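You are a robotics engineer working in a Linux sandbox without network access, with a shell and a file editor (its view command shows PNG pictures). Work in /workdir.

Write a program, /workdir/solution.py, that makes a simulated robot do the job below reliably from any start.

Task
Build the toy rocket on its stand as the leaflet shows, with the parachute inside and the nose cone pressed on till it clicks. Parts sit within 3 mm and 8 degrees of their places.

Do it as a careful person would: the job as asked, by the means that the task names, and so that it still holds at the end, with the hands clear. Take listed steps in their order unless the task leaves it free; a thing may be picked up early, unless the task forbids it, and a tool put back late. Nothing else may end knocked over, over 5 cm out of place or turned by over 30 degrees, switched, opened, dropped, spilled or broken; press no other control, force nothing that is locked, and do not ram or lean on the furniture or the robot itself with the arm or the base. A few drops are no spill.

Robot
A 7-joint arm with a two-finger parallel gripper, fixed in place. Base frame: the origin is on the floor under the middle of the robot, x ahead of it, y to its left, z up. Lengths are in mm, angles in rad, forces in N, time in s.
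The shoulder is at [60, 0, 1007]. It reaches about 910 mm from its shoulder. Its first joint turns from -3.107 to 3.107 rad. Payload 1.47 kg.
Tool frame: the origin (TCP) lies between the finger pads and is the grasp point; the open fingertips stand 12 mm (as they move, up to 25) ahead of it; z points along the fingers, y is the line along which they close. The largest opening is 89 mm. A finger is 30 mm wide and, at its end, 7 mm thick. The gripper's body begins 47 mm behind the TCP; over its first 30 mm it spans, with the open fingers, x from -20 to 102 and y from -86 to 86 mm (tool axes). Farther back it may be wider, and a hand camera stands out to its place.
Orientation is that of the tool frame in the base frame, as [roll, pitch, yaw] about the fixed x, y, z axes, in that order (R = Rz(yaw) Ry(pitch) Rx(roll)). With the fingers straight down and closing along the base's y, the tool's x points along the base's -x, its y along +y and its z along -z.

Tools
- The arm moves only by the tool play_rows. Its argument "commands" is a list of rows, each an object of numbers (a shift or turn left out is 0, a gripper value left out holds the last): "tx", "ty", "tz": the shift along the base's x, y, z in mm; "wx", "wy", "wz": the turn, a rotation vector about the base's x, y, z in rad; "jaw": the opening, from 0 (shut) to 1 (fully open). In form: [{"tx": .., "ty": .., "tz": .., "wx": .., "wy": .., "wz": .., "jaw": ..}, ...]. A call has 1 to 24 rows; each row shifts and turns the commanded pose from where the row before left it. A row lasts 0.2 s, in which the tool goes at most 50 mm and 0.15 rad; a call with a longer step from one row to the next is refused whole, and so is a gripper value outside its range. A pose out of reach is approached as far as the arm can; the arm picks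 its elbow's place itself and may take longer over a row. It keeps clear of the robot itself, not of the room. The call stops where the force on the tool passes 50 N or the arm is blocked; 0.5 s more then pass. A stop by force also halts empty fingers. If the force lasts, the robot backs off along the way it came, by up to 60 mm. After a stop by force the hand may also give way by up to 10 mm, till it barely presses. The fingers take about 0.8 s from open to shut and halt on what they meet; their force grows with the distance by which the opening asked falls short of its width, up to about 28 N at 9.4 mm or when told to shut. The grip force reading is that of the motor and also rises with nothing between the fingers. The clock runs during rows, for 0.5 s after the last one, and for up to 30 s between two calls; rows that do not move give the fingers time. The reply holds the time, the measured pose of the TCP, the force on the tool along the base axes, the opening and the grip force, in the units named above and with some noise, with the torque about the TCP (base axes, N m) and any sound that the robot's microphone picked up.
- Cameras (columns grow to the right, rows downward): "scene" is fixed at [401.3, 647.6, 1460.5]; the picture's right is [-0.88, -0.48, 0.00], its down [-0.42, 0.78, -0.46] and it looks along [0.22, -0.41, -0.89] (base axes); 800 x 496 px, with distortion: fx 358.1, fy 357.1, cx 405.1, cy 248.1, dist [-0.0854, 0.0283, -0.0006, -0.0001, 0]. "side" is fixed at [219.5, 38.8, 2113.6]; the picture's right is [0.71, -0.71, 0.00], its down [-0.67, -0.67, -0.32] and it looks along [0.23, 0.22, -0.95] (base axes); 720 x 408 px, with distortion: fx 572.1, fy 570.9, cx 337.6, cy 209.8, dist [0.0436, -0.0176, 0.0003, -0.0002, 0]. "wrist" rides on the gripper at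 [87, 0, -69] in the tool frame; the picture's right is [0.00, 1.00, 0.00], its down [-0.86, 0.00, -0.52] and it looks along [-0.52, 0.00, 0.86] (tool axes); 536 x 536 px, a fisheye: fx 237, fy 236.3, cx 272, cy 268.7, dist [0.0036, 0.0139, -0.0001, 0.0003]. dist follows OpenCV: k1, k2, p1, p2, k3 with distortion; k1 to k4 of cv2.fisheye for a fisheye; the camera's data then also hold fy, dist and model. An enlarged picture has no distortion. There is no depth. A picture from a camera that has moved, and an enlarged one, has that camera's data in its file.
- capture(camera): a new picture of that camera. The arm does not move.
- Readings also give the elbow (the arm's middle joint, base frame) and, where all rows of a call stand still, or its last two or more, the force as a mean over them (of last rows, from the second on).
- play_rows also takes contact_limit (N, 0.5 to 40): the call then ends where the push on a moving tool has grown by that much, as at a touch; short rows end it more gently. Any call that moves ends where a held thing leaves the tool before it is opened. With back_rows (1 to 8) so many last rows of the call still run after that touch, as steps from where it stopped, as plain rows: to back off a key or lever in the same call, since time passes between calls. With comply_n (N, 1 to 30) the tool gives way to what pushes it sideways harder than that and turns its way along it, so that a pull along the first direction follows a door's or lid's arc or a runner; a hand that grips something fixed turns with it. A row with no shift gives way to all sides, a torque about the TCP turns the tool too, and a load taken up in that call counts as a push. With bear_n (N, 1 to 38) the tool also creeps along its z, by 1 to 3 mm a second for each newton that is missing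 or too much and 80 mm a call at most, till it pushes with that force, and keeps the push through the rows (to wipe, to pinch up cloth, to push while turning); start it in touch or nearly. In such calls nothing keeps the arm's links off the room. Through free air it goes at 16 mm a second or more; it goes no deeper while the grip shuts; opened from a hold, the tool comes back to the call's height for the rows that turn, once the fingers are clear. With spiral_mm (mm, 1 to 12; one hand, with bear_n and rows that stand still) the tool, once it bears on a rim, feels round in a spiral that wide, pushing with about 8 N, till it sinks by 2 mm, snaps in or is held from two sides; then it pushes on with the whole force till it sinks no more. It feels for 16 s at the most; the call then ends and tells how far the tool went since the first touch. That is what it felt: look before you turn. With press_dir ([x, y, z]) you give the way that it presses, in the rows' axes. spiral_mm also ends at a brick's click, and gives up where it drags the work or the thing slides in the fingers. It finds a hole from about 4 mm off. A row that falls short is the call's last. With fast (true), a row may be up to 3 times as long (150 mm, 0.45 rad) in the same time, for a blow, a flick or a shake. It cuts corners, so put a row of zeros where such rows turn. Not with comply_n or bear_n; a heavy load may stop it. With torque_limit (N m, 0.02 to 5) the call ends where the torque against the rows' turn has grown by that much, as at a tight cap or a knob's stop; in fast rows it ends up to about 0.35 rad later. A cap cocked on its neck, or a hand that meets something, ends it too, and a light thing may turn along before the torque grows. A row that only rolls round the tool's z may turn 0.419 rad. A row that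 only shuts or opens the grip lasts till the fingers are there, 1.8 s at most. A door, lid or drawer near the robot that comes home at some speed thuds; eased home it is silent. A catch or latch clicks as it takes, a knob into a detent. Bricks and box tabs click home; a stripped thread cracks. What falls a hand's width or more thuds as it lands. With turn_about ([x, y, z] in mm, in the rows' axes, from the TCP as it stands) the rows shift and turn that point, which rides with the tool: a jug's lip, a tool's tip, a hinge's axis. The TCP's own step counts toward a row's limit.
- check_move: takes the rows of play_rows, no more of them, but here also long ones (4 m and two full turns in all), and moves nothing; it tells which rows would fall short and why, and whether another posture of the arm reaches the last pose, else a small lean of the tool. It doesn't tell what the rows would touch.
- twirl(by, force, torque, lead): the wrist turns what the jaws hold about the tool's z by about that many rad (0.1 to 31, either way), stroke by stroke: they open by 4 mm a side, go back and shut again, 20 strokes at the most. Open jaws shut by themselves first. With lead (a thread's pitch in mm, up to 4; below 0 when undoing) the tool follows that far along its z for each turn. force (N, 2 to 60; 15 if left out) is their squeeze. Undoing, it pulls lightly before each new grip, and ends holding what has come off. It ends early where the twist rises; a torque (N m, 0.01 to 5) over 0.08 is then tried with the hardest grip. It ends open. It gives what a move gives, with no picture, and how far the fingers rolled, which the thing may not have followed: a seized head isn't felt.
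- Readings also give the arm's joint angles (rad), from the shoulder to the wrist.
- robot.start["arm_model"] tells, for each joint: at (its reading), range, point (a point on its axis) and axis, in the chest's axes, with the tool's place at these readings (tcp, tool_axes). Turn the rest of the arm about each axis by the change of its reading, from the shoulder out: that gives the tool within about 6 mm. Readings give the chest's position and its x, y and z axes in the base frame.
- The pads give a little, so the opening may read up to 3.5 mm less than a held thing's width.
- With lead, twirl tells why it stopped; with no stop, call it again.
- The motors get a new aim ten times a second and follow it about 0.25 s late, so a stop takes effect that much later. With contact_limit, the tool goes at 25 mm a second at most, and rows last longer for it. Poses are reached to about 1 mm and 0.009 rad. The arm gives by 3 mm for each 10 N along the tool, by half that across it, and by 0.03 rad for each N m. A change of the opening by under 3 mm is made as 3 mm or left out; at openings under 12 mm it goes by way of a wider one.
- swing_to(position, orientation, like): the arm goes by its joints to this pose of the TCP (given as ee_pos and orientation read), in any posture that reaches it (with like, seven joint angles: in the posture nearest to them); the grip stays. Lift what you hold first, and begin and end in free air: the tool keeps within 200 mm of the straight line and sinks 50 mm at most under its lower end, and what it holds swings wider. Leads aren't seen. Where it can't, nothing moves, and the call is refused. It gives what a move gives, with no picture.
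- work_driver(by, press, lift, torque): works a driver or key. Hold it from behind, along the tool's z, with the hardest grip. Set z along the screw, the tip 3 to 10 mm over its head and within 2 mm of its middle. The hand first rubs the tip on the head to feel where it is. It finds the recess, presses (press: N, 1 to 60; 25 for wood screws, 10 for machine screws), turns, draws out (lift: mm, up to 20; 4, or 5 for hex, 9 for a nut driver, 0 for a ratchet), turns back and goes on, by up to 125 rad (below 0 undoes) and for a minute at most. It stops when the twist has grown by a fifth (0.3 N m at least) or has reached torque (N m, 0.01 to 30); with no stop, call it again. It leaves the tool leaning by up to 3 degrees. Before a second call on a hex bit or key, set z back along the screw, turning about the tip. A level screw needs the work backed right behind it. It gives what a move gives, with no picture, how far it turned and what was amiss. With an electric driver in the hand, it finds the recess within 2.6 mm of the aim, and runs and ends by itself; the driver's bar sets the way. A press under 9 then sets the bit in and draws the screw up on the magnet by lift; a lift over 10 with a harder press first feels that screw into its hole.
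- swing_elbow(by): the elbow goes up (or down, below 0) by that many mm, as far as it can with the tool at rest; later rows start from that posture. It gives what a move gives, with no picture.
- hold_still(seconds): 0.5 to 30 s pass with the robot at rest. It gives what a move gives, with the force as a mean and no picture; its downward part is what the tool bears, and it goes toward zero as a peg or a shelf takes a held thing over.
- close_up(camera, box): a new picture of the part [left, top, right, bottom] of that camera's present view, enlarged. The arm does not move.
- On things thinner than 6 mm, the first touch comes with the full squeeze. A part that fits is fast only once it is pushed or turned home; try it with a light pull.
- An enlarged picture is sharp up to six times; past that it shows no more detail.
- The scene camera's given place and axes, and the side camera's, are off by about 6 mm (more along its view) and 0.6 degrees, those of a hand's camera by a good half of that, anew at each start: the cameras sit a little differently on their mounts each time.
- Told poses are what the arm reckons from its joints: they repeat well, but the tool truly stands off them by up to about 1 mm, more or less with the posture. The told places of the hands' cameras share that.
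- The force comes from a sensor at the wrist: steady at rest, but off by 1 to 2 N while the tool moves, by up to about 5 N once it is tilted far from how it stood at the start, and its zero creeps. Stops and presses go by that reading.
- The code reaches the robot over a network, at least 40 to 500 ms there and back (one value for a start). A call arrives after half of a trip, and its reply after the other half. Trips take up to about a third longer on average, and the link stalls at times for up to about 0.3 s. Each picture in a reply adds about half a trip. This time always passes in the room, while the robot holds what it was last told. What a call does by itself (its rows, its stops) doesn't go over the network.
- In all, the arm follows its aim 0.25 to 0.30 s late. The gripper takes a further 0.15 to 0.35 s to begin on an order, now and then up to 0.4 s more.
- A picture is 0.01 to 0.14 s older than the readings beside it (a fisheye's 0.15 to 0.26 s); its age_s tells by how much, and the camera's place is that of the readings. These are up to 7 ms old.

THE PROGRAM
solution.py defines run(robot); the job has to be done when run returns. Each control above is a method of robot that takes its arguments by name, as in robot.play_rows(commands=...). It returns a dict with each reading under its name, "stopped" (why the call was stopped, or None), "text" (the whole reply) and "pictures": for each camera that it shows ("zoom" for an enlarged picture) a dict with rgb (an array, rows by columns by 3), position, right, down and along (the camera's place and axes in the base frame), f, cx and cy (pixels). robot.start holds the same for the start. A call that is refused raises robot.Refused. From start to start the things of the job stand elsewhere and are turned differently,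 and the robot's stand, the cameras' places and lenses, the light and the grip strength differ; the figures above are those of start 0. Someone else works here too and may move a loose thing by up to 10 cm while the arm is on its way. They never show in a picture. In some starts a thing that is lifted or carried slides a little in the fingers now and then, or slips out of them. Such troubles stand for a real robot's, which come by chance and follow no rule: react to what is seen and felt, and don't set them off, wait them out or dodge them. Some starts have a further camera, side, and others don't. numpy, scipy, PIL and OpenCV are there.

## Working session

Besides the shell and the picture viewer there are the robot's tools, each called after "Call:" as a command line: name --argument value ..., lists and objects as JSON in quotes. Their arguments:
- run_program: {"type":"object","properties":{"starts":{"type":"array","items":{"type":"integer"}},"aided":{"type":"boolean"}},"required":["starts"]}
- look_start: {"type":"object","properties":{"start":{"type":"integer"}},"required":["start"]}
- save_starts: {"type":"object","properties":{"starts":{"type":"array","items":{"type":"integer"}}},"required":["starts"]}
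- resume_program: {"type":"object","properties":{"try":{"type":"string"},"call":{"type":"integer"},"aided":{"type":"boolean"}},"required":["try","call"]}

Start 0 reads:
t: 0.0
ee_pos: [122.7, 402.5, 989.0]
orientation: [3.142, 0.0, 3.141]
ft_force: [0.0, 0.0, 0.0]
ft_torque: [0.0, 0.0, 0.0]
width: 88.8
finger_force: 0.0
joint angles: [1.388, -0.222, 0.026, 2.213, 0.007, 1.15, -1.731]
elbow: [56.2, -13.2, 1303.9]
chest position: [-0.0, -0.1, 1007.0]
chest axes: [[1.0, 0.0002, 0.0], [-0.0002, 1.0, 0.0], [0.0, 0.0, 1.0]]
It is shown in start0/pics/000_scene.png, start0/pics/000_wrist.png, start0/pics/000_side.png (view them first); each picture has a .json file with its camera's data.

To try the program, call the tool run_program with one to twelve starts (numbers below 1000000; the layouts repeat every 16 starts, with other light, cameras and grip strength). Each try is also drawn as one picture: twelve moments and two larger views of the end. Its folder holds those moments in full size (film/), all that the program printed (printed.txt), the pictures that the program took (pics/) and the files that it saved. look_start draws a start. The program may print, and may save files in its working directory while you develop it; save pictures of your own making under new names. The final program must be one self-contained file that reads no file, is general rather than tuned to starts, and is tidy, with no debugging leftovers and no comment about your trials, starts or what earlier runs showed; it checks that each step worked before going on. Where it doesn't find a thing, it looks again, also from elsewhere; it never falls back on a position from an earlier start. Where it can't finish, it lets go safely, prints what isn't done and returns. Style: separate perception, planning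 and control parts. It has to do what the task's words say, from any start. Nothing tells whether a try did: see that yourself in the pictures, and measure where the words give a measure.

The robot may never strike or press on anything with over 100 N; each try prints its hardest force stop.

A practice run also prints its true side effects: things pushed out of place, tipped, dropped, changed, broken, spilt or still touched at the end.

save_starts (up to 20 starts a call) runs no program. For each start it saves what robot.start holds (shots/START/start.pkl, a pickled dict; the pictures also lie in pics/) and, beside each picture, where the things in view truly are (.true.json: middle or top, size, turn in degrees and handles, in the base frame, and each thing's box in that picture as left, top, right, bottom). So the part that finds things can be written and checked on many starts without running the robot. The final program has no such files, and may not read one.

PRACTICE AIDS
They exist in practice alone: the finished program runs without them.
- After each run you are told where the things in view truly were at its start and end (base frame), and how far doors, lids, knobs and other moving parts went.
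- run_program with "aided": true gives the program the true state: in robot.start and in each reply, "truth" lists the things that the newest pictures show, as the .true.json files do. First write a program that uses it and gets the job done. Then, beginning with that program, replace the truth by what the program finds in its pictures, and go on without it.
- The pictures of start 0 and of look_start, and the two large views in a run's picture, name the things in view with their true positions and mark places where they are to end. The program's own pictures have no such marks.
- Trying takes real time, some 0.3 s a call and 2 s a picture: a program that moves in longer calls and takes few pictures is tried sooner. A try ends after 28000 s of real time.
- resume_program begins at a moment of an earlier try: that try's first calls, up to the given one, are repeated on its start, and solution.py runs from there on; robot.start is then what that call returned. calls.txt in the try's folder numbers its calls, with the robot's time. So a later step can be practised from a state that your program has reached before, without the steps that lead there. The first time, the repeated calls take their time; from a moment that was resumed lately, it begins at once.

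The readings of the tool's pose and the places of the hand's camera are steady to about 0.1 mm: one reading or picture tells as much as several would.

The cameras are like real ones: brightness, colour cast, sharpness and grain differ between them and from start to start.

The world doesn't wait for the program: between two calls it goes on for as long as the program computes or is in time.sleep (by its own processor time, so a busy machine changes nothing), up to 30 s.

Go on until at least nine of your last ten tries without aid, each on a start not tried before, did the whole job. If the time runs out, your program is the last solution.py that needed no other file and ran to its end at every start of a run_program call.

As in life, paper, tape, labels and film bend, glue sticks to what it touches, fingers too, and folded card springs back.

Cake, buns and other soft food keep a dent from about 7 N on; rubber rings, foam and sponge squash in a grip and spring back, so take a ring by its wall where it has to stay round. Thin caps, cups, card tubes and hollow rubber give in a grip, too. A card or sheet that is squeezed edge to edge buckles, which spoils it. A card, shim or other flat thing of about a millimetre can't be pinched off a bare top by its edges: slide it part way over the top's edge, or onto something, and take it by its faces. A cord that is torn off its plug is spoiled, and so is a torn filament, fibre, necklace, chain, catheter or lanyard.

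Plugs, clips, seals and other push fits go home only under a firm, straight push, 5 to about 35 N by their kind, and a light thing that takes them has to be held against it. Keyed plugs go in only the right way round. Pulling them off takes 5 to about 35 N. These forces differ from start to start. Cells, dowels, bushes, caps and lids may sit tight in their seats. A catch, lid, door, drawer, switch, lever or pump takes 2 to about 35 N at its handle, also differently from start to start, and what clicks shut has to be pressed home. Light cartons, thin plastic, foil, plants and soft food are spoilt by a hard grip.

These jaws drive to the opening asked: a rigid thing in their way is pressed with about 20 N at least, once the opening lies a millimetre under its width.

```bash
cd /workdir; ls -laR . | head -50; cat start0/pics/*.json; nproc; free -g; python3 -c "import cv2, numpy, scipy; print(cv2.__version__, numpy.__version__, scipy.__version__)"
```

```text
.:
total 16
drwxr-xr-x  4 agent agent 4096 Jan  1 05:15 .
drwxr-xr-x 22 root  root  4096 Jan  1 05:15 ..
drwxr-xr-x  2 agent agent 4096 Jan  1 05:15 pics
drwxr-xr-x  3 agent agent 4096 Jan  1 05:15 start0

./pics:
total 8
drwxr-xr-x 2 agent agent 4096 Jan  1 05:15 .
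drwxr-xr-x 4 agent agent 4096 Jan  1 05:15 ..

./start0:
total 12
drwxr-xr-x 3 agent agent 4096 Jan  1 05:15 .
drwxr-xr-x 4 agent agent 4096 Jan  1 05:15 ..
drwxr-xr-x 2 agent agent 4096 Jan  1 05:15 pics

./start0/pics:
total 1124
drwxr-xr-x 2 agent agent   4096 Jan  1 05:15 .
drwxr-xr-x 3 agent agent   4096 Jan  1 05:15 ..
-rw-r--r-- 1 agent agent    276 Jan  1  1970 000_scene.json
-rw-r--r-- 1 agent agent 445325 Jan  1  1970 000_scene.png
-rw-r--r-- 1 agent agent    273 Jan  1  1970 000_side.json
-rw-r--r-- 1 agent agent 360200 Jan  1  1970 000_side.png
-rw-r--r-- 1 agent agent    268 Jan  1  1970 000_wrist.json
-rw-r--r-- 1 agent agent 320955 Jan  1  1970 000_wrist.png
{"position": [401.3, 647.6, 1460.5], "right": [-0.8784, -0.4778, 0.0], "down": [-0.424, 0.7795, -0.4611], "along": [0.2203, -0.4051, -0.8873], "f": 358.1, "cx": 405.1, "cy": 248.1, "fy": 357.1, "dist": [-0.0854, 0.0283, -0.0006, -0.0001, 0], "model": "radial", "age_s": 0.084}{"position": [219.5, 38.8, 2113.6], "right": [0.7063, -0.7079, 0.0], "down": [-0.6712, -0.6697, -0.3178], "along": [0.225, 0.2245, -0.9482], "f": 572.1, "cx": 337.6, "cy": 209.8, "fy": 570.9, "dist": [0.0436, -0.0176, 0.0003, -0.0002, 0], "model": "radial", "age_s": 0.075}{"position": [36.0, 401.7, 1058.9], "right": [-0.0009, 1.0, 0.0009], "down": [0.8558, 0.0002, 0.5174], "along": [0.5174, 0.0013, -0.8558], "f": 237.0, "cx": 272.0, "cy": 268.7, "fy": 236.3, "dist": [0.0036, 0.0139, -0.0001, 0.0003], "model": "fisheye", "age_s": 0.161}2
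               total        used        free      shared  buff/cache   available
Mem:               3           0           3           0           0           3
Swap:              0           0           0
4.12.0 2.3.5 1.16.1
```

View /workdir/start0/pics/000_scene.png

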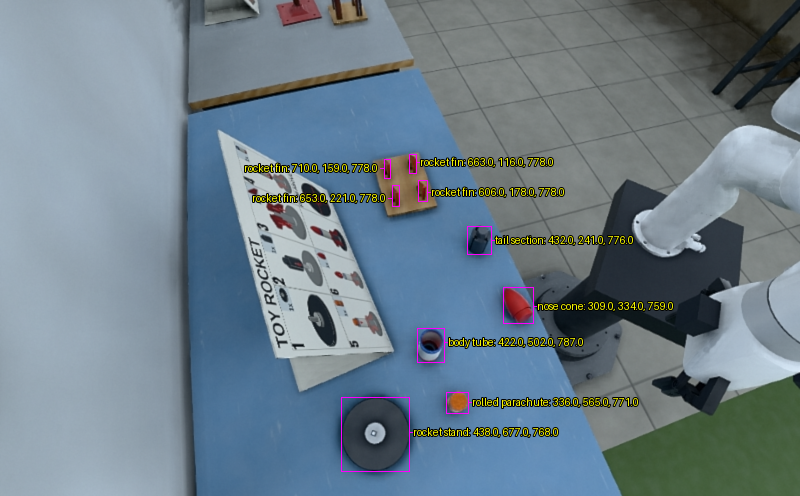

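View /workdir/start0/pics/000_wrist.png

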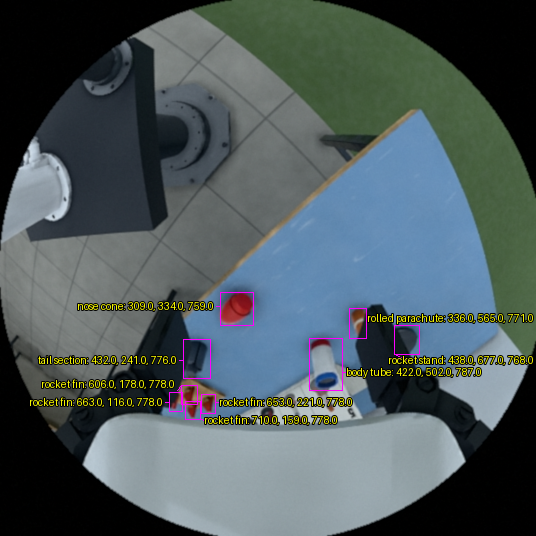

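View /workdir/start0/pics/000_side.png

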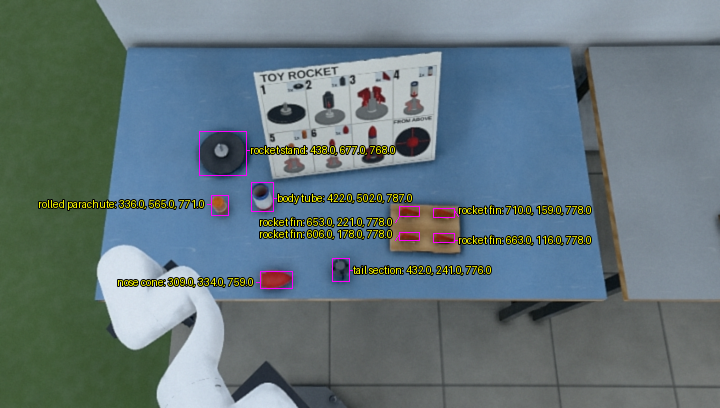

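Call:
save_starts --starts '[0,1,2,3,4,5,6,7,8,9,10,11,12,13,14,15]'

```text
shots/0: start.pkl, pics/000_scene.true.json, pics/000_wrist.true.json, pics/000_side.true.json
shots/1: start.pkl, pics/000_scene.true.json, pics/000_wrist.true.json, pics/000_side.true.json
shots/2: start.pkl, pics/000_scene.true.json, pics/000_wrist.true.json, pics/000_side.true.json
shots/3: start.pkl, pics/000_scene.true.json, pics/000_wrist.true.json, pics/000_side.true.json
shots/4: start.pkl, pics/000_scene.true.json, pics/000_wrist.true.json, pics/000_side.true.json
shots/5: start.pkl, pics/000_scene.true.json, pics/000_wrist.true.json, pics/000_side.true.json
shots/6: start.pkl, pics/000_scene.true.json, pics/000_wrist.true.json, pics/000_side.true.json
shots/7: start.pkl, pics/000_scene.true.json, pics/000_wrist.true.json, pics/000_side.true.json
shots/8: start.pkl, pics/000_scene.true.json, pics/000_wrist.true.json, pics/000_side.true.json
shots/9: start.pkl, pics/000_scene.true.json, pics/000_wrist.true.json, pics/000_side.true.json
shots/10: start.pkl, pics/000_scene.true.json, pics/000_wrist.true.json, pics/000_side.true.json
shots/11: start.pkl, pics/000_scene.true.json, pics/000_wrist.true.json, pics/000_side.true.json
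shots/12: start.pkl, pics/000_scene.true.json, pics/000_wrist.true.json, pics/000_side.true.json
shots/13: start.pkl, pics/000_scene.true.json, pics/000_wrist.true.json, pics/000_side.true.json
shots/14: start.pkl, pics/000_scene.true.json, pics/000_wrist.true.json, pics/000_side.true.json
shots/15: start.pkl, pics/000_scene.true.json, pics/000_wrist.true.json, pics/000_side.true.json
```

```bash
cd /workdir; ls shots/0 shots/0/pics; cat shots/0/pics/000_scene.true.json; echo; python3 -c "
import pickle
s=pickle.load(open('shots/0/start.pkl','rb'))
for k,v in s.items():
    if k=='pictures':
        for c,p in v.items(): print(c,{a:(b if a!='rgb' else b.shape) for a,b in p.items()})
    else: print(k,':',v)
"
```

```text
shots/0:
pics
start.pkl

shots/0/pics:
000_scene.json
000_scene.png
000_scene.true.json
000_side.json
000_side.png
000_side.true.json
000_wrist.json
000_wrist.png
000_wrist.true.json
{"time_s": 0.0, "things": [{"name": "rocket stand", "centre": [438.0, 677.0, 768.0], "size": [120.0, 120.0, 56.0], "yaw": 8.0, "tilt": 0, "foot_top_z": [740.0, 796.0], "box": [341, 397, 409, 471]}, {"name": "tail section", "centre": [432.0, 241.0, 776.0], "size": [41.0, 41.0, 73.0], "yaw": -119.0, "tilt": 0, "foot_top_z": [740.0, 813.0], "box": [467, 226, 491, 254]}, {"name": "rocket fin", "centre": [606.0, 178.0, 778.0], "size": [48.0, 8.0, 51.0], "yaw": -47.0, "tilt": 0, "foot_top_z": [752.0, 803.0], "box": [418, 180, 427, 201]}, {"name": "rocket fin", "centre": [653.0, 221.0, 778.0], "size": [48.0, 8.0, 51.0], "yaw": -47.0, "tilt": 0, "foot_top_z": [752.0, 803.0], "box": [392, 185, 399, 206]}, {"name": "rocket fin", "centre": [663.0, 116.0, 778.0], "size": [48.0, 8.0, 51.0], "yaw": -47.0, "tilt": 0, "foot_top_z": [752.0, 803.0], "box": [409, 154, 416, 173]}, {"name": "rocket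 fin", "centre": [710.0, 159.0, 778.0], "size": [48.0, 8.0, 51.0], "yaw": -47.0, "tilt": 0, "foot_top_z": [752.0, 803.0], "box": [384, 159, 390, 178]}, {"name": "body tube", "centre": [422.0, 502.0, 787.0], "size": [42.0, 42.0, 95.0], "yaw": 139.0, "tilt": 0, "foot_top_z": [740.0, 835.0], "box": [417, 328, 444, 362]}, {"name": "rolled parachute", "centre": [336.0, 565.0, 771.0], "size": [32.0, 32.0, 62.0], "yaw": 167.0, "tilt": 0, "foot_top_z": [740.0, 802.0], "box": [446, 392, 468, 413]}, {"name": "nose cone", "centre": [309.0, 334.0, 759.0], "size": [42.0, 42.0, 74.0], "yaw": -97.0, "tilt": 100, "foot_top_z": [728.0, 791.0], "box": [503, 287, 533, 323]}]}
stopped : None
text : t: 0.0
ee_pos: [122.7, 402.5, 989.0]
orientation: [3.142, 0.0, 3.141]
ft_force: [0.0, 0.0, 0.0]
ft_torque: [0.0, 0.0, 0.0]
width: 88.8
finger_force: 0.0
joint angles: [1.388, -0.222, 0.026, 2.213, 0.007, 1.15, -1.731]
elbow: [56.2, -13.2, 1303.9]
chest position: [-0.0, -0.1, 1007.0]
chest axes: [[1.0, 0.0002, 0.0], [-0.0002, 1.0, 0.0], [0.0, 0.0, 1.0]]
t : 0.0
ee_pos : [122.7, 402.5, 989.0]
orientation : [3.142, 0.0, 3.141]
ft_force : [0.0, 0.0, 0.0]
ft_torque : [0.0, 0.0, 0.0]
width : 88.8
finger_force : 0.0
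joint angles : [1.388, -0.222, 0.026, 2.213, 0.007, 1.15, -1.731]
elbow : [56.2, -13.2, 1303.9]
chest position : [-0.0, -0.1, 1007.0]
chest axes : [[1.0, 0.0002, 0.0], [-0.0002, 1.0, 0.0], [0.0, 0.0, 1.0]]
scene {'position': array([ 401.3,  647.6, 1460.5]), 'right': array([-0.8784, -0.4778,  0.    ]), 'down': array([-0.424 ,  0.7795, -0.4611]), 'along': array([ 0.2203, -0.4051, -0.8873]), 'f': 358.1, 'cx': 405.1, 'cy': 248.1, 'fy': 357.1, 'dist': array([-0.0854,  0.0283, -0.0006, -0.0001,  0.    ]), 'model': 'radial', 'age_s': 0.084, 'rgb': (496, 800, 3)}
wrist {'position': array([  36. ,  401.7, 1058.9]), 'right': array([-9.e-04,  1.e+00,  9.e-04]), 'down': array([8.558e-01, 2.000e-04, 5.174e-01]), 'along': array([ 0.5174,  0.0013, -0.8558]), 'f': 237.0, 'cx': 272.0, 'cy': 268.7, 'fy': 236.3, 'dist': array([ 0.0036,  0.0139, -0.0001,  0.0003]), 'model': 'fisheye', 'age_s': 0.161, 'rgb': (536, 536, 3)}
side {'position': array([ 219.5,   38.8, 2113.6]), 'right': array([ 0.7063, -0.7079,  0.    ]), 'down': array([-0.6712, -0.6697, -0.3178]), 'along': array([ 0.225 ,  0.2245, -0.9482]), 'f': 572.1, 'cx': 337.6, 'cy': 209.8, 'fy': 570.9, 'dist': array([ 0.0436, -0.0176,  0.0003, -0.0002,  0.    ]), 'model': 'radial', 'age_s': 0.075, 'rgb': (408, 720, 3)}
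arm_model : {'at': [1.38806, -0.22235, 0.02601, 2.21238, 0.00663, 1.15087, -1.73102], 'range': [[-3.05433, 3.05433], [-2.02458, 2.05949], [-3.05433, 3.05433], [-0.05236, 3.15905], [-3.05433, 3.05433], [-1.65806, 3.10669], [-3.05433, 3.05433]], 'point': [[60.0, 0.0, 0.0], [60.0, 0.0, 0.0], [48.3, -63.5, 285.8], [56.2, -13.0, 297.4], [110.6, 327.1, 228.7], [110.6, 327.1, 228.7], [122.7, 402.2, 131.8]], 'axis': [[0.0, 0.0, 1.0], [-0.9833, 0.1818, 0.0], [-0.0401, -0.2169, 0.9754], [-0.9876, 0.1567, -0.0057], [0.1454, 0.9018, -0.407], [-0.9872, 0.1593, 0.0003], [-0.0001, 0.0007, -1.0]], 'slides': [False, False, False, False, False, False, False], 'tcp': [122.6, 402.3, -18.0], 'tool_axes': [[-1.0, -0.0002, 0.0001], [-0.0002, 1.0, 0.0007], [-0.0001, 0.0007, -1.0]]}
```

```bash
cd /workdir; python3 -c "
import pickle,json
for i in range(16):
    s=pickle.load(open(f'shots/{i}/start.pkl','rb'))
    print(i,s['ee_pos'],s['orientation'],s.get('chest position'), {c:(p['rgb'].shape,p['position'],round(p['f'])) for c,p in s['pictures'].items()})
"
```

```text
0 [122.7, 402.5, 989.0] [3.142, 0.0, 3.141] [-0.0, -0.1, 1007.0] {'scene': ((496, 800, 3), array([ 401.3,  647.6, 1460.5]), 358), 'wrist': ((536, 536, 3), array([  36. ,  401.7, 1058.9]), 237), 'side': ((408, 720, 3), array([ 219.5,   38.8, 2113.6]), 572)}
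1 [487.8, -22.5, 1078.6] [3.142, 0.0, 3.142] [-0.1, -0.1, 1007.0] {'scene': ((496, 800, 3), array([  54.7,  649.4, 1302.3]), 304), 'wrist': ((536, 536, 3), array([ 400.1,  -22. , 1148.7]), 237), 'side': ((408, 720, 3), array([ 116.2,  117.6, 1673.6]), 572)}
2 [276.8, 345.5, 1024.0] [-3.141, 0.0, -3.141] [-0.0, 0.0, 1007.1] {'scene': ((496, 800, 3), array([ 402.2, -491.7, 1304. ]), 324), 'wrist': ((536, 536, 3), array([ 189.5,  344.9, 1093.9]), 237), 'side': ((408, 720, 3), array([ 428.5,    9.1, 1640. ]), 503)}
3 [240.5, 345.7, 981.8] [-3.142, 0.0, 3.142] [0.0, 0.2, 1007.0] {'scene': ((496, 800, 3), array([ 399.1,  498.1, 1300.2]), 369), 'wrist': ((536, 536, 3), array([ 154.5,  344.9, 1051.6]), 237), 'side': ((408, 720, 3), array([ 350.6,  134.5, 1746.4]), 382)}
4 [488.0, 69.4, 1018.4] [3.141, 0.0, 3.141] [-0.1, 0.1, 1007.2] {'scene': ((496, 800, 3), array([ 223.7,  496.4, 1302.8]), 350), 'wrist': ((536, 536, 3), array([ 401.7,   70.1, 1088.5]), 237), 'side': ((408, 720, 3), array([ 263. , -467.1, 1755.5]), 397)}
5 [436.6, 73.8, 1045.7] [-3.142, 0.0, 3.142] [0.1, 0.1, 1007.1] {'scene': ((496, 800, 3), array([ 219.9,  646.2, 1301.2]), 302), 'wrist': ((536, 536, 3), array([ 349.7,   74.2, 1115.3]), 237), 'side': ((408, 720, 3), array([ 284.4, -243.2, 2082.9]), 572)}
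6 [439.9, -151.7, 988.3] [-3.142, 0.002, -3.141] [0.0, 0.2, 1007.0] {'scene': ((496, 800, 3), array([  51.9,  646.7, 1461.3]), 425), 'wrist': ((536, 536, 3), array([ 353.8, -151.7, 1057.9]), 237), 'side': ((408, 720, 3), array([ 324.7,   95.4, 1778.3]), 572)}
7 [463.4, 95.5, 1017.1] [-3.14, 0.0, -3.14] [-0.1, -0.1, 1006.9] {'scene': ((496, 800, 3), array([  50.4,  646.7, 1460.9]), 359), 'wrist': ((536, 536, 3), array([ 377.7,   95.8, 1087.2]), 237), 'side': ((408, 720, 3), array([ 312.6, -211.8, 2062.4]), 572)}
8 [432.3, 176.6, 1054.9] [-3.14, 0.0, -3.138] [0.1, 0.0, 1006.8] {'scene': ((496, 800, 3), array([  55.4,  501.6, 1301.9]), 287), 'wrist': ((536, 536, 3), array([ 345.9,  177.3, 1125. ]), 237), 'side': ((408, 720, 3), array([  92.3,  -38.1, 2044.7]), 572)}
9 [392.1, 362.2, 1076.9] [3.142, -0.002, 3.141] [-0.0, -0.1, 1007.0] {'scene': ((496, 800, 3), array([  54.3,  650.6, 1301.8]), 362), 'wrist': ((536, 536, 3), array([ 305.4,  361.7, 1146.8]), 237), 'side': ((408, 720, 3), array([ 549.1,  -45.8, 1755.8]), 380)}
10 [454.2, 252.1, 980.1] [3.141, 0.0, 3.142] [-0.2, -0.2, 1007.0] {'scene': ((496, 800, 3), array([ 399.8,  497.9, 1300.2]), 381), 'wrist': ((536, 536, 3), array([ 367.3,  251.1, 1050.2]), 237), 'side': ((408, 720, 3), array([ 393.9,  260.5, 1704.9]), 437)}
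11 [253.7, 252.9, 983.0] [-3.142, 0.0, -3.141] [-0.1, 0.2, 1007.0] {'scene': ((496, 800, 3), array([  49.9,  646.2, 1301.3]), 373), 'wrist': ((536, 536, 3), array([ 166.5,  253.1, 1052.7]), 237), 'side': ((408, 720, 3), array([ 587.9,  -73.9, 1697.4]), 453)}
12 [392.2, -245.8, 1066.3] [-3.141, 0.0, 3.141] [-0.1, 0.0, 1006.9] {'scene': ((496, 800, 3), array([  51.8, -646.2, 1461.6]), 398), 'wrist': ((536, 536, 3), array([ 305.5, -245.1, 1136.4]), 237), 'side': ((408, 720, 3), array([ 458.2,  169. , 1787.1]), 444)}
13 [257.1, 287.4, 995.2] [-3.14, 0.0, 3.141] [0.0, -0.0, 1007.0] {'scene': ((496, 800, 3), array([  54.3, -497.6, 1302.6]), 379), 'wrist': ((536, 536, 3), array([ 171.2,  287.1, 1065.6]), 237), 'side': ((408, 720, 3), array([ 509. ,   35.8, 1726.1]), 418)}
14 [260.4, 364.0, 998.8] [3.14, 0.0, 3.14] [-0.0, 0.1, 1007.1] {'scene': ((496, 800, 3), array([ 220.9, -496.4, 1461.2]), 326), 'wrist': ((536, 536, 3), array([ 173.4,  364.5, 1068.8]), 237), 'side': ((408, 720, 3), array([ 136.4, -104.9, 2071.6]), 572)}
15 [333.2, 350.1, 998.0] [-3.141, -0.002, -3.141] [0.1, 0.1, 1006.9] {'scene': ((496, 800, 3), array([  51.5, -494.9, 1303.3]), 372), 'wrist': ((536, 536, 3), array([ 246.6,  350.8, 1068. ]), 237), 'side': ((408, 720, 3), array([ 498.7,  -38.2, 1788.6]), 486)}
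```

```bash
cd /workdir; mkdir -p view; python3 -c "
import pickle,json,cv2,numpy as np
for cam in ['scene','side']:
  for g in range(2):
    ims=[]
    for i in range(g*8,g*8+8):
        s=pickle.load(open(f'shots/{i}/start.pkl','rb'))
        im=s['pictures'][cam]['rgb'][:,:,::-1].copy()
        cv2.putText(im,str(i),(10,30),0,1,(0,255,255),2)
        ims.append(im)
    rows=[np.hstack(ims[j:j+2]) for j in range(0,8,2)]
    cv2.imwrite(f'view/{cam}{g}.png',np.vstack(rows))
for i in range(16):
    th={}
    print('---',i)
    seen=[]
    for cam in ['scene','side','wrist']:
        for t in json.load(open(f'shots/{i}/pics/000_{cam}.true.json'))['things']:
            k=(t['name'],tuple(t['centre']))
            if k not in seen:
                seen.append(k); print(t['name'],t['centre'],t['size'],t['yaw'],t['tilt'],t['foot_top_z'])
"
```

```text
--- 0
rocket stand [438.0, 677.0, 768.0] [120.0, 120.0, 56.0] 8.0 0 [740.0, 796.0]
tail section [432.0, 241.0, 776.0] [41.0, 41.0, 73.0] -119.0 0 [740.0, 813.0]
rocket fin [606.0, 178.0, 778.0] [48.0, 8.0, 51.0] -47.0 0 [752.0, 803.0]
rocket fin [653.0, 221.0, 778.0] [48.0, 8.0, 51.0] -47.0 0 [752.0, 803.0]
rocket fin [663.0, 116.0, 778.0] [48.0, 8.0, 51.0] -47.0 0 [752.0, 803.0]
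rocket fin [710.0, 159.0, 778.0] [48.0, 8.0, 51.0] -47.0 0 [752.0, 803.0]
body tube [422.0, 502.0, 787.0] [42.0, 42.0, 95.0] 139.0 0 [740.0, 835.0]
rolled parachute [336.0, 565.0, 771.0] [32.0, 32.0, 62.0] 167.0 0 [740.0, 802.0]
nose cone [309.0, 334.0, 759.0] [42.0, 42.0, 74.0] -97.0 100 [728.0, 791.0]
--- 1
rocket stand [426.0, 325.0, 768.0] [120.0, 120.0, 56.0] -51.0 0 [740.0, 796.0]
tail section [332.0, 397.0, 776.0] [41.0, 41.0, 73.0] 64.0 0 [740.0, 813.0]
rocket fin [538.0, 145.0, 778.0] [48.0, 8.0, 51.0] -49.0 0 [752.0, 803.0]
rocket fin [587.0, 187.0, 778.0] [48.0, 8.0, 51.0] -49.0 0 [752.0, 803.0]
rocket fin [594.0, 82.0, 778.0] [48.0, 8.0, 51.0] -49.0 0 [752.0, 803.0]
rocket fin [642.0, 124.0, 778.0] [48.0, 8.0, 51.0] -49.0 0 [752.0, 803.0]
body tube [342.0, 571.0, 787.0] [42.0, 42.0, 95.0] 151.0 0 [740.0, 835.0]
rolled parachute [226.0, 427.0, 771.0] [32.0, 32.0, 62.0] 74.0 0 [740.0, 802.0]
nose cone [245.0, 522.0, 759.0] [42.0, 42.0, 74.0] -64.0 100 [728.0, 791.0]
fin holder [589.0, 136.0, 752.0] [170.0, 120.0, 24.0] -49.0 0 [740.0, 764.0]
--- 2
rocket stand [443.0, 303.0, 768.0] [120.0, 120.0, 56.0] 43.0 0 [740.0, 796.0]
tail section [256.0, 251.0, 776.0] [41.0, 41.0, 73.0] 65.0 0 [740.0, 813.0]
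rocket fin [614.0, 217.0, 778.0] [48.0, 8.0, 51.0] -17.0 0 [752.0, 803.0]
rocket fin [633.0, 279.0, 778.0] [48.0, 8.0, 51.0] -17.0 0 [752.0, 803.0]
rocket fin [694.0, 192.0, 778.0] [48.0, 8.0, 51.0] -17.0 0 [752.0, 803.0]
rocket fin [713.0, 253.0, 778.0] [48.0, 8.0, 51.0] -17.0 0 [752.0, 803.0]
body tube [328.0, 528.0, 787.0] [42.0, 42.0, 95.0] -157.0 0 [740.0, 835.0]
rolled parachute [299.0, 461.0, 771.0] [32.0, 32.0, 62.0] -3.0 0 [740.0, 802.0]
nose cone [216.0, 375.0, 759.0] [42.0, 42.0, 74.0] -51.0 100 [728.0, 791.0]
--- 3
rocket stand [473.0, 423.0, 768.0] [120.0, 120.0, 56.0] 48.0 0 [740.0, 796.0]
tail section [246.0, 431.0, 776.0] [41.0, 41.0, 73.0] -156.0 0 [740.0, 813.0]
rocket fin [505.0, 101.0, 778.0] [48.0, 8.0, 51.0] -50.0 0 [752.0, 803.0]
rocket fin [555.0, 142.0, 778.0] [48.0, 8.0, 51.0] -50.0 0 [752.0, 803.0]
rocket fin [559.0, 37.0, 778.0] [48.0, 8.0, 51.0] -50.0 0 [752.0, 803.0]
rocket fin [608.0, 77.0, 778.0] [48.0, 8.0, 51.0] -50.0 0 [752.0, 803.0]
body tube [338.0, 542.0, 787.0] [42.0, 42.0, 95.0] 72.0 0 [740.0, 835.0]
rolled parachute [590.0, 253.0, 771.0] [32.0, 32.0, 62.0] -138.0 0 [740.0, 802.0]
nose cone [379.0, 341.0, 759.0] [42.0, 42.0, 74.0] -12.0 100 [728.0, 791.0]
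--- 4
rocket stand [393.0, -195.0, 768.0] [120.0, 120.0, 56.0] -71.0 0 [740.0, 796.0]
tail section [361.0, -52.0, 776.0] [41.0, 41.0, 73.0] -68.0 0 [740.0, 813.0]
rocket fin [443.0, -475.0, 778.0] [48.0, 8.0, 51.0] -56.0 0 [752.0, 803.0]
rocket fin [496.0, -439.0, 778.0] [48.0, 8.0, 51.0] -56.0 0 [752.0, 803.0]
rocket fin [489.0, -544.0, 778.0] [48.0, 8.0, 51.0] -56.0 0 [752.0, 803.0]
rocket fin [543.0, -509.0, 778.0] [48.0, 8.0, 51.0] -56.0 0 [752.0, 803.0]
body tube [568.0, -165.0, 787.0] [42.0, 42.0, 95.0] 9.0 0 [740.0, 835.0]
rolled parachute [525.0, 22.0, 771.0] [32.0, 32.0, 62.0] -4.0 0 [740.0, 802.0]
nose cone [610.0, -40.0, 760.0] [42.0, 42.0, 74.0] 84.0 97 [731.0, 788.0]
leaflet [814.0, -119.0, 873.0] [420.0, 193.0, 265.0] -90.0 0 [740.0, 1005.0]
--- 5
rocket stand [474.0, 331.0, 768.0] [120.0, 120.0, 56.0] -142.0 0 [740.0, 796.0]
tail section [383.0, 604.0, 776.0] [41.0, 41.0, 73.0] 114.0 0 [740.0, 813.0]
rocket fin [516.0, 25.0, 778.0] [48.0, 8.0, 51.0] -25.0 0 [752.0, 803.0]
rocket fin [542.0, 83.0, 778.0] [48.0, 8.0, 51.0] -25.0 0 [752.0, 803.0]
rocket fin [592.0, -10.0, 778.0] [48.0, 8.0, 51.0] -25.0 0 [752.0, 803.0]
rocket fin [619.0, 49.0, 778.0] [48.0, 8.0, 51.0] -25.0 0 [752.0, 803.0]
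body tube [407.0, 464.0, 787.0] [42.0, 42.0, 95.0] 100.0 0 [740.0, 835.0]
rolled parachute [662.0, 252.0, 771.0] [32.0, 32.0, 62.0] 134.0 0 [740.0, 802.0]
nose cone [365.0, 262.0, 759.0] [42.0, 42.0, 74.0] 131.0 100 [728.0, 791.0]
fin holder [566.0, 37.0, 752.0] [170.0, 120.0, 24.0] -25.0 0 [740.0, 764.0]
--- 6
rocket stand [535.0, 245.0, 768.0] [120.0, 120.0, 56.0] 148.0 0 [740.0, 796.0]
tail section [471.0, 84.0, 776.0] [41.0, 41.0, 73.0] -137.0 0 [740.0, 813.0]
rocket fin [678.0, 51.0, 778.0] [48.0, 8.0, 51.0] -11.0 0 [752.0, 803.0]
rocket fin [690.0, 113.0, 778.0] [48.0, 8.0, 51.0] -11.0 0 [752.0, 803.0]
rocket fin [760.0, 35.0, 778.0] [48.0, 8.0, 51.0] -11.0 0 [752.0, 803.0]
rocket fin [772.0, 97.0, 778.0] [48.0, 8.0, 51.0] -11.0 0 [752.0, 803.0]
body tube [351.0, 206.0, 787.0] [42.0, 42.0, 95.0] 96.0 0 [740.0, 835.0]
rolled parachute [472.0, 382.0, 771.0] [32.0, 32.0, 62.0] 97.0 0 [740.0, 802.0]
nose cone [405.0, 495.0, 760.0] [42.0, 42.0, 74.0] -36.0 97 [731.0, 788.0]
fin holder [724.0, 74.0, 752.0] [170.0, 120.0, 24.0] -11.0 0 [740.0, 764.0]
--- 7
rocket stand [587.0, 165.0, 768.0] [120.0, 120.0, 56.0] -86.0 0 [740.0, 796.0]
tail section [544.0, 9.0, 776.0] [41.0, 41.0, 73.0] 71.0 0 [740.0, 813.0]
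rocket fin [647.0, -25.0, 778.0] [48.0, 8.0, 51.0] -44.0 0 [752.0, 803.0]
rocket fin [691.0, 21.0, 778.0] [48.0, 8.0, 51.0] -44.0 0 [752.0, 803.0]
rocket fin [708.0, -83.0, 778.0] [48.0, 8.0, 51.0] -44.0 0 [752.0, 803.0]
rocket fin [752.0, -37.0, 778.0] [48.0, 8.0, 51.0] -44.0 0 [752.0, 803.0]
body tube [469.0, 344.0, 787.0] [42.0, 42.0, 95.0] 5.0 0 [740.0, 835.0]
rolled parachute [378.0, 217.0, 771.0] [32.0, 32.0, 62.0] -100.0 0 [740.0, 802.0]
nose cone [648.0, 343.0, 759.0] [42.0, 42.0, 74.0] 42.0 100 [728.0, 791.0]
fin holder [699.0, -30.0, 752.0] [170.0, 120.0, 24.0] -44.0 0 [740.0, 764.0]
--- 8
rocket stand [653.0, 223.0, 768.0] [120.0, 120.0, 56.0] -50.0 0 [740.0, 796.0]
tail section [552.0, 112.0, 776.0] [41.0, 41.0, 73.0] 66.0 0 [740.0, 813.0]
rocket fin [641.0, -9.0, 778.0] [48.0, 8.0, 51.0] -65.0 0 [752.0, 803.0]
rocket fin [699.0, 18.0, 778.0] [48.0, 8.0, 51.0] -65.0 0 [752.0, 803.0]
rocket fin [676.0, -85.0, 778.0] [48.0, 8.0, 51.0] -65.0 0 [752.0, 803.0]
rocket fin [734.0, -58.0, 778.0] [48.0, 8.0, 51.0] -65.0 0 [752.0, 803.0]
body tube [553.0, 378.0, 787.0] [42.0, 42.0, 95.0] 175.0 0 [740.0, 835.0]
rolled parachute [315.0, 397.0, 771.0] [32.0, 32.0, 62.0] -139.0 0 [740.0, 802.0]
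nose cone [383.0, 253.0, 759.0] [42.0, 42.0, 74.0] -44.0 100 [728.0, 791.0]
--- 9
rocket stand [598.0, 228.0, 768.0] [120.0, 120.0, 56.0] -166.0 0 [740.0, 796.0]
tail section [311.0, 374.0, 776.0] [41.0, 41.0, 73.0] 8.0 0 [740.0, 813.0]
rocket fin [722.0, 44.0, 778.0] [48.0, 8.0, 51.0] -60.0 0 [752.0, 803.0]
rocket fin [777.0, 76.0, 778.0] [48.0, 8.0, 51.0] -60.0 0 [752.0, 803.0]
rocket fin [763.0, -29.0, 778.0] [48.0, 8.0, 51.0] -60.0 0 [752.0, 803.0]
rocket fin [819.0, 3.0, 778.0] [48.0, 8.0, 51.0] -60.0 0 [752.0, 803.0]
body tube [357.0, 438.0, 787.0] [42.0, 42.0, 95.0] -126.0 0 [740.0, 835.0]
rolled parachute [492.0, 553.0, 771.0] [32.0, 32.0, 62.0] 12.0 0 [740.0, 802.0]
nose cone [511.0, 361.0, 759.0] [42.0, 42.0, 74.0] -85.0 100 [728.0, 791.0]
--- 10
rocket stand [405.0, 414.0, 768.0] [120.0, 120.0, 56.0] -115.0 0 [740.0, 796.0]
tail section [261.0, 459.0, 776.0] [41.0, 41.0, 73.0] -151.0 0 [740.0, 813.0]
rocket fin [633.0, 332.0, 778.0] [48.0, 8.0, 51.0] -62.0 0 [752.0, 803.0]
rocket fin [690.0, 361.0, 778.0] [48.0, 8.0, 51.0] -62.0 0 [752.0, 803.0]
rocket fin [672.0, 257.0, 778.0] [48.0, 8.0, 51.0] -62.0 0 [752.0, 803.0]
rocket fin [728.0, 287.0, 778.0] [48.0, 8.0, 51.0] -62.0 0 [752.0, 803.0]
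body tube [317.0, 573.0, 787.0] [42.0, 42.0, 95.0] -154.0 0 [740.0, 835.0]
rolled parachute [599.0, 215.0, 771.0] [32.0, 32.0, 62.0] 100.0 0 [740.0, 802.0]
nose cone [569.0, 415.0, 759.0] [42.0, 42.0, 74.0] 161.0 100 [728.0, 791.0]
fin holder [680.0, 310.0, 752.0] [170.0, 120.0, 24.0] -62.0 0 [740.0, 764.0]
--- 11
rocket stand [416.0, 213.0, 768.0] [120.0, 120.0, 56.0] -36.0 0 [740.0, 796.0]
tail section [328.0, 385.0, 776.0] [41.0, 41.0, 73.0] 163.0 0 [740.0, 813.0]
rocket fin [579.0, 47.0, 778.0] [48.0, 8.0, 51.0] -38.0 0 [752.0, 803.0]
rocket fin [618.0, 98.0, 778.0] [48.0, 8.0, 51.0] -38.0 0 [752.0, 803.0]
rocket fin [646.0, -4.0, 778.0] [48.0, 8.0, 51.0] -38.0 0 [752.0, 803.0]
rocket fin [685.0, 46.0, 778.0] [48.0, 8.0, 51.0] -38.0 0 [752.0, 803.0]
body tube [516.0, 322.0, 787.0] [42.0, 42.0, 95.0] 118.0 0 [740.0, 835.0]
rolled parachute [256.0, 250.0, 771.0] [32.0, 32.0, 62.0] 16.0 0 [740.0, 802.0]
nose cone [457.0, 395.0, 759.0] [42.0, 42.0, 74.0] 172.0 100 [728.0, 791.0]
--- 12
rocket stand [536.0, -94.0, 768.0] [120.0, 120.0, 56.0] 4.0 0 [740.0, 796.0]
tail section [346.0, 241.0, 776.0] [41.0, 41.0, 73.0] -15.0 0 [740.0, 813.0]
rocket fin [427.0, -248.0, 778.0] [48.0, 8.0, 51.0] -82.0 0 [752.0, 803.0]
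rocket fin [490.0, -240.0, 778.0] [48.0, 8.0, 51.0] -82.0 0 [752.0, 803.0]
rocket fin [438.0, -332.0, 778.0] [48.0, 8.0, 51.0] -82.0 0 [752.0, 803.0]
rocket fin [502.0, -323.0, 778.0] [48.0, 8.0, 51.0] -82.0 0 [752.0, 803.0]
body tube [415.0, 182.0, 787.0] [42.0, 42.0, 95.0] -30.0 0 [740.0, 835.0]
rolled parachute [321.0, 17.0, 771.0] [32.0, 32.0, 62.0] -21.0 0 [740.0, 802.0]
nose cone [414.0, -5.0, 759.0] [42.0, 42.0, 74.0] -85.0 100 [728.0, 791.0]
fin holder [464.0, -284.0, 752.0] [170.0, 120.0, 24.0] -82.0 0 [740.0, 764.0]
--- 13
rocket stand [488.0, 422.0, 768.0] [120.0, 120.0, 56.0] -36.0 0 [740.0, 796.0]
tail section [543.0, 124.0, 776.0] [41.0, 41.0, 73.0] -52.0 0 [740.0, 813.0]
rocket fin [700.0, 63.0, 778.0] [48.0, 8.0, 51.0] -7.0 0 [752.0, 803.0]
rocket fin [708.0, 126.0, 778.0] [48.0, 8.0, 51.0] -7.0 0 [752.0, 803.0]
rocket fin [783.0, 52.0, 778.0] [48.0, 8.0, 51.0] -7.0 0 [752.0, 803.0]
rocket fin [792.0, 115.0, 778.0] [48.0, 8.0, 51.0] -7.0 0 [752.0, 803.0]
body tube [554.0, 237.0, 787.0] [42.0, 42.0, 95.0] -1.0 0 [740.0, 835.0]
rolled parachute [359.0, 393.0, 771.0] [32.0, 32.0, 62.0] -137.0 0 [740.0, 802.0]
nose cone [651.0, 369.0, 760.0] [42.0, 42.0, 74.0] -83.0 97 [727.0, 792.0]
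--- 14
rocket stand [438.0, 527.0, 768.0] [120.0, 120.0, 56.0] -30.0 0 [740.0, 796.0]
tail section [556.0, 288.0, 776.0] [41.0, 41.0, 73.0] 172.0 0 [740.0, 813.0]
rocket fin [636.0, 214.0, 778.0] [48.0, 8.0, 51.0] -53.0 0 [752.0, 803.0]
rocket fin [687.0, 252.0, 778.0] [48.0, 8.0, 51.0] -53.0 0 [752.0, 803.0]
rocket fin [686.0, 147.0, 778.0] [48.0, 8.0, 51.0] -53.0 0 [752.0, 803.0]
rocket fin [737.0, 185.0, 778.0] [48.0, 8.0, 51.0] -53.0 0 [752.0, 803.0]
body tube [184.0, 424.0, 787.0] [42.0, 42.0, 95.0] -148.0 0 [740.0, 835.0]
rolled parachute [590.0, 423.0, 771.0] [32.0, 32.0, 62.0] 168.0 0 [740.0, 802.0]
nose cone [369.0, 383.0, 759.0] [42.0, 42.0, 74.0] -155.0 100 [728.0, 791.0]
--- 15
rocket stand [501.0, 162.0, 768.0] [120.0, 120.0, 56.0] -123.0 0 [740.0, 796.0]
tail section [334.0, 277.0, 776.0] [41.0, 41.0, 73.0] 177.0 0 [740.0, 813.0]
rocket fin [707.0, 15.0, 778.0] [48.0, 8.0, 51.0] -45.0 0 [752.0, 803.0]
rocket fin [752.0, 60.0, 778.0] [48.0, 8.0, 51.0] -45.0 0 [752.0, 803.0]
rocket fin [766.0, -44.0, 778.0] [48.0, 8.0, 51.0] -45.0 0 [752.0, 803.0]
rocket fin [811.0, 1.0, 778.0] [48.0, 8.0, 51.0] -45.0 0 [752.0, 803.0]
body tube [297.0, 478.0, 787.0] [42.0, 42.0, 95.0] 110.0 0 [740.0, 835.0]
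rolled parachute [455.0, 356.0, 771.0] [32.0, 32.0, 62.0] -117.0 0 [740.0, 802.0]
nose cone [557.0, 347.0, 760.0] [42.0, 42.0, 74.0] -22.0 97 [731.0, 788.0]
```

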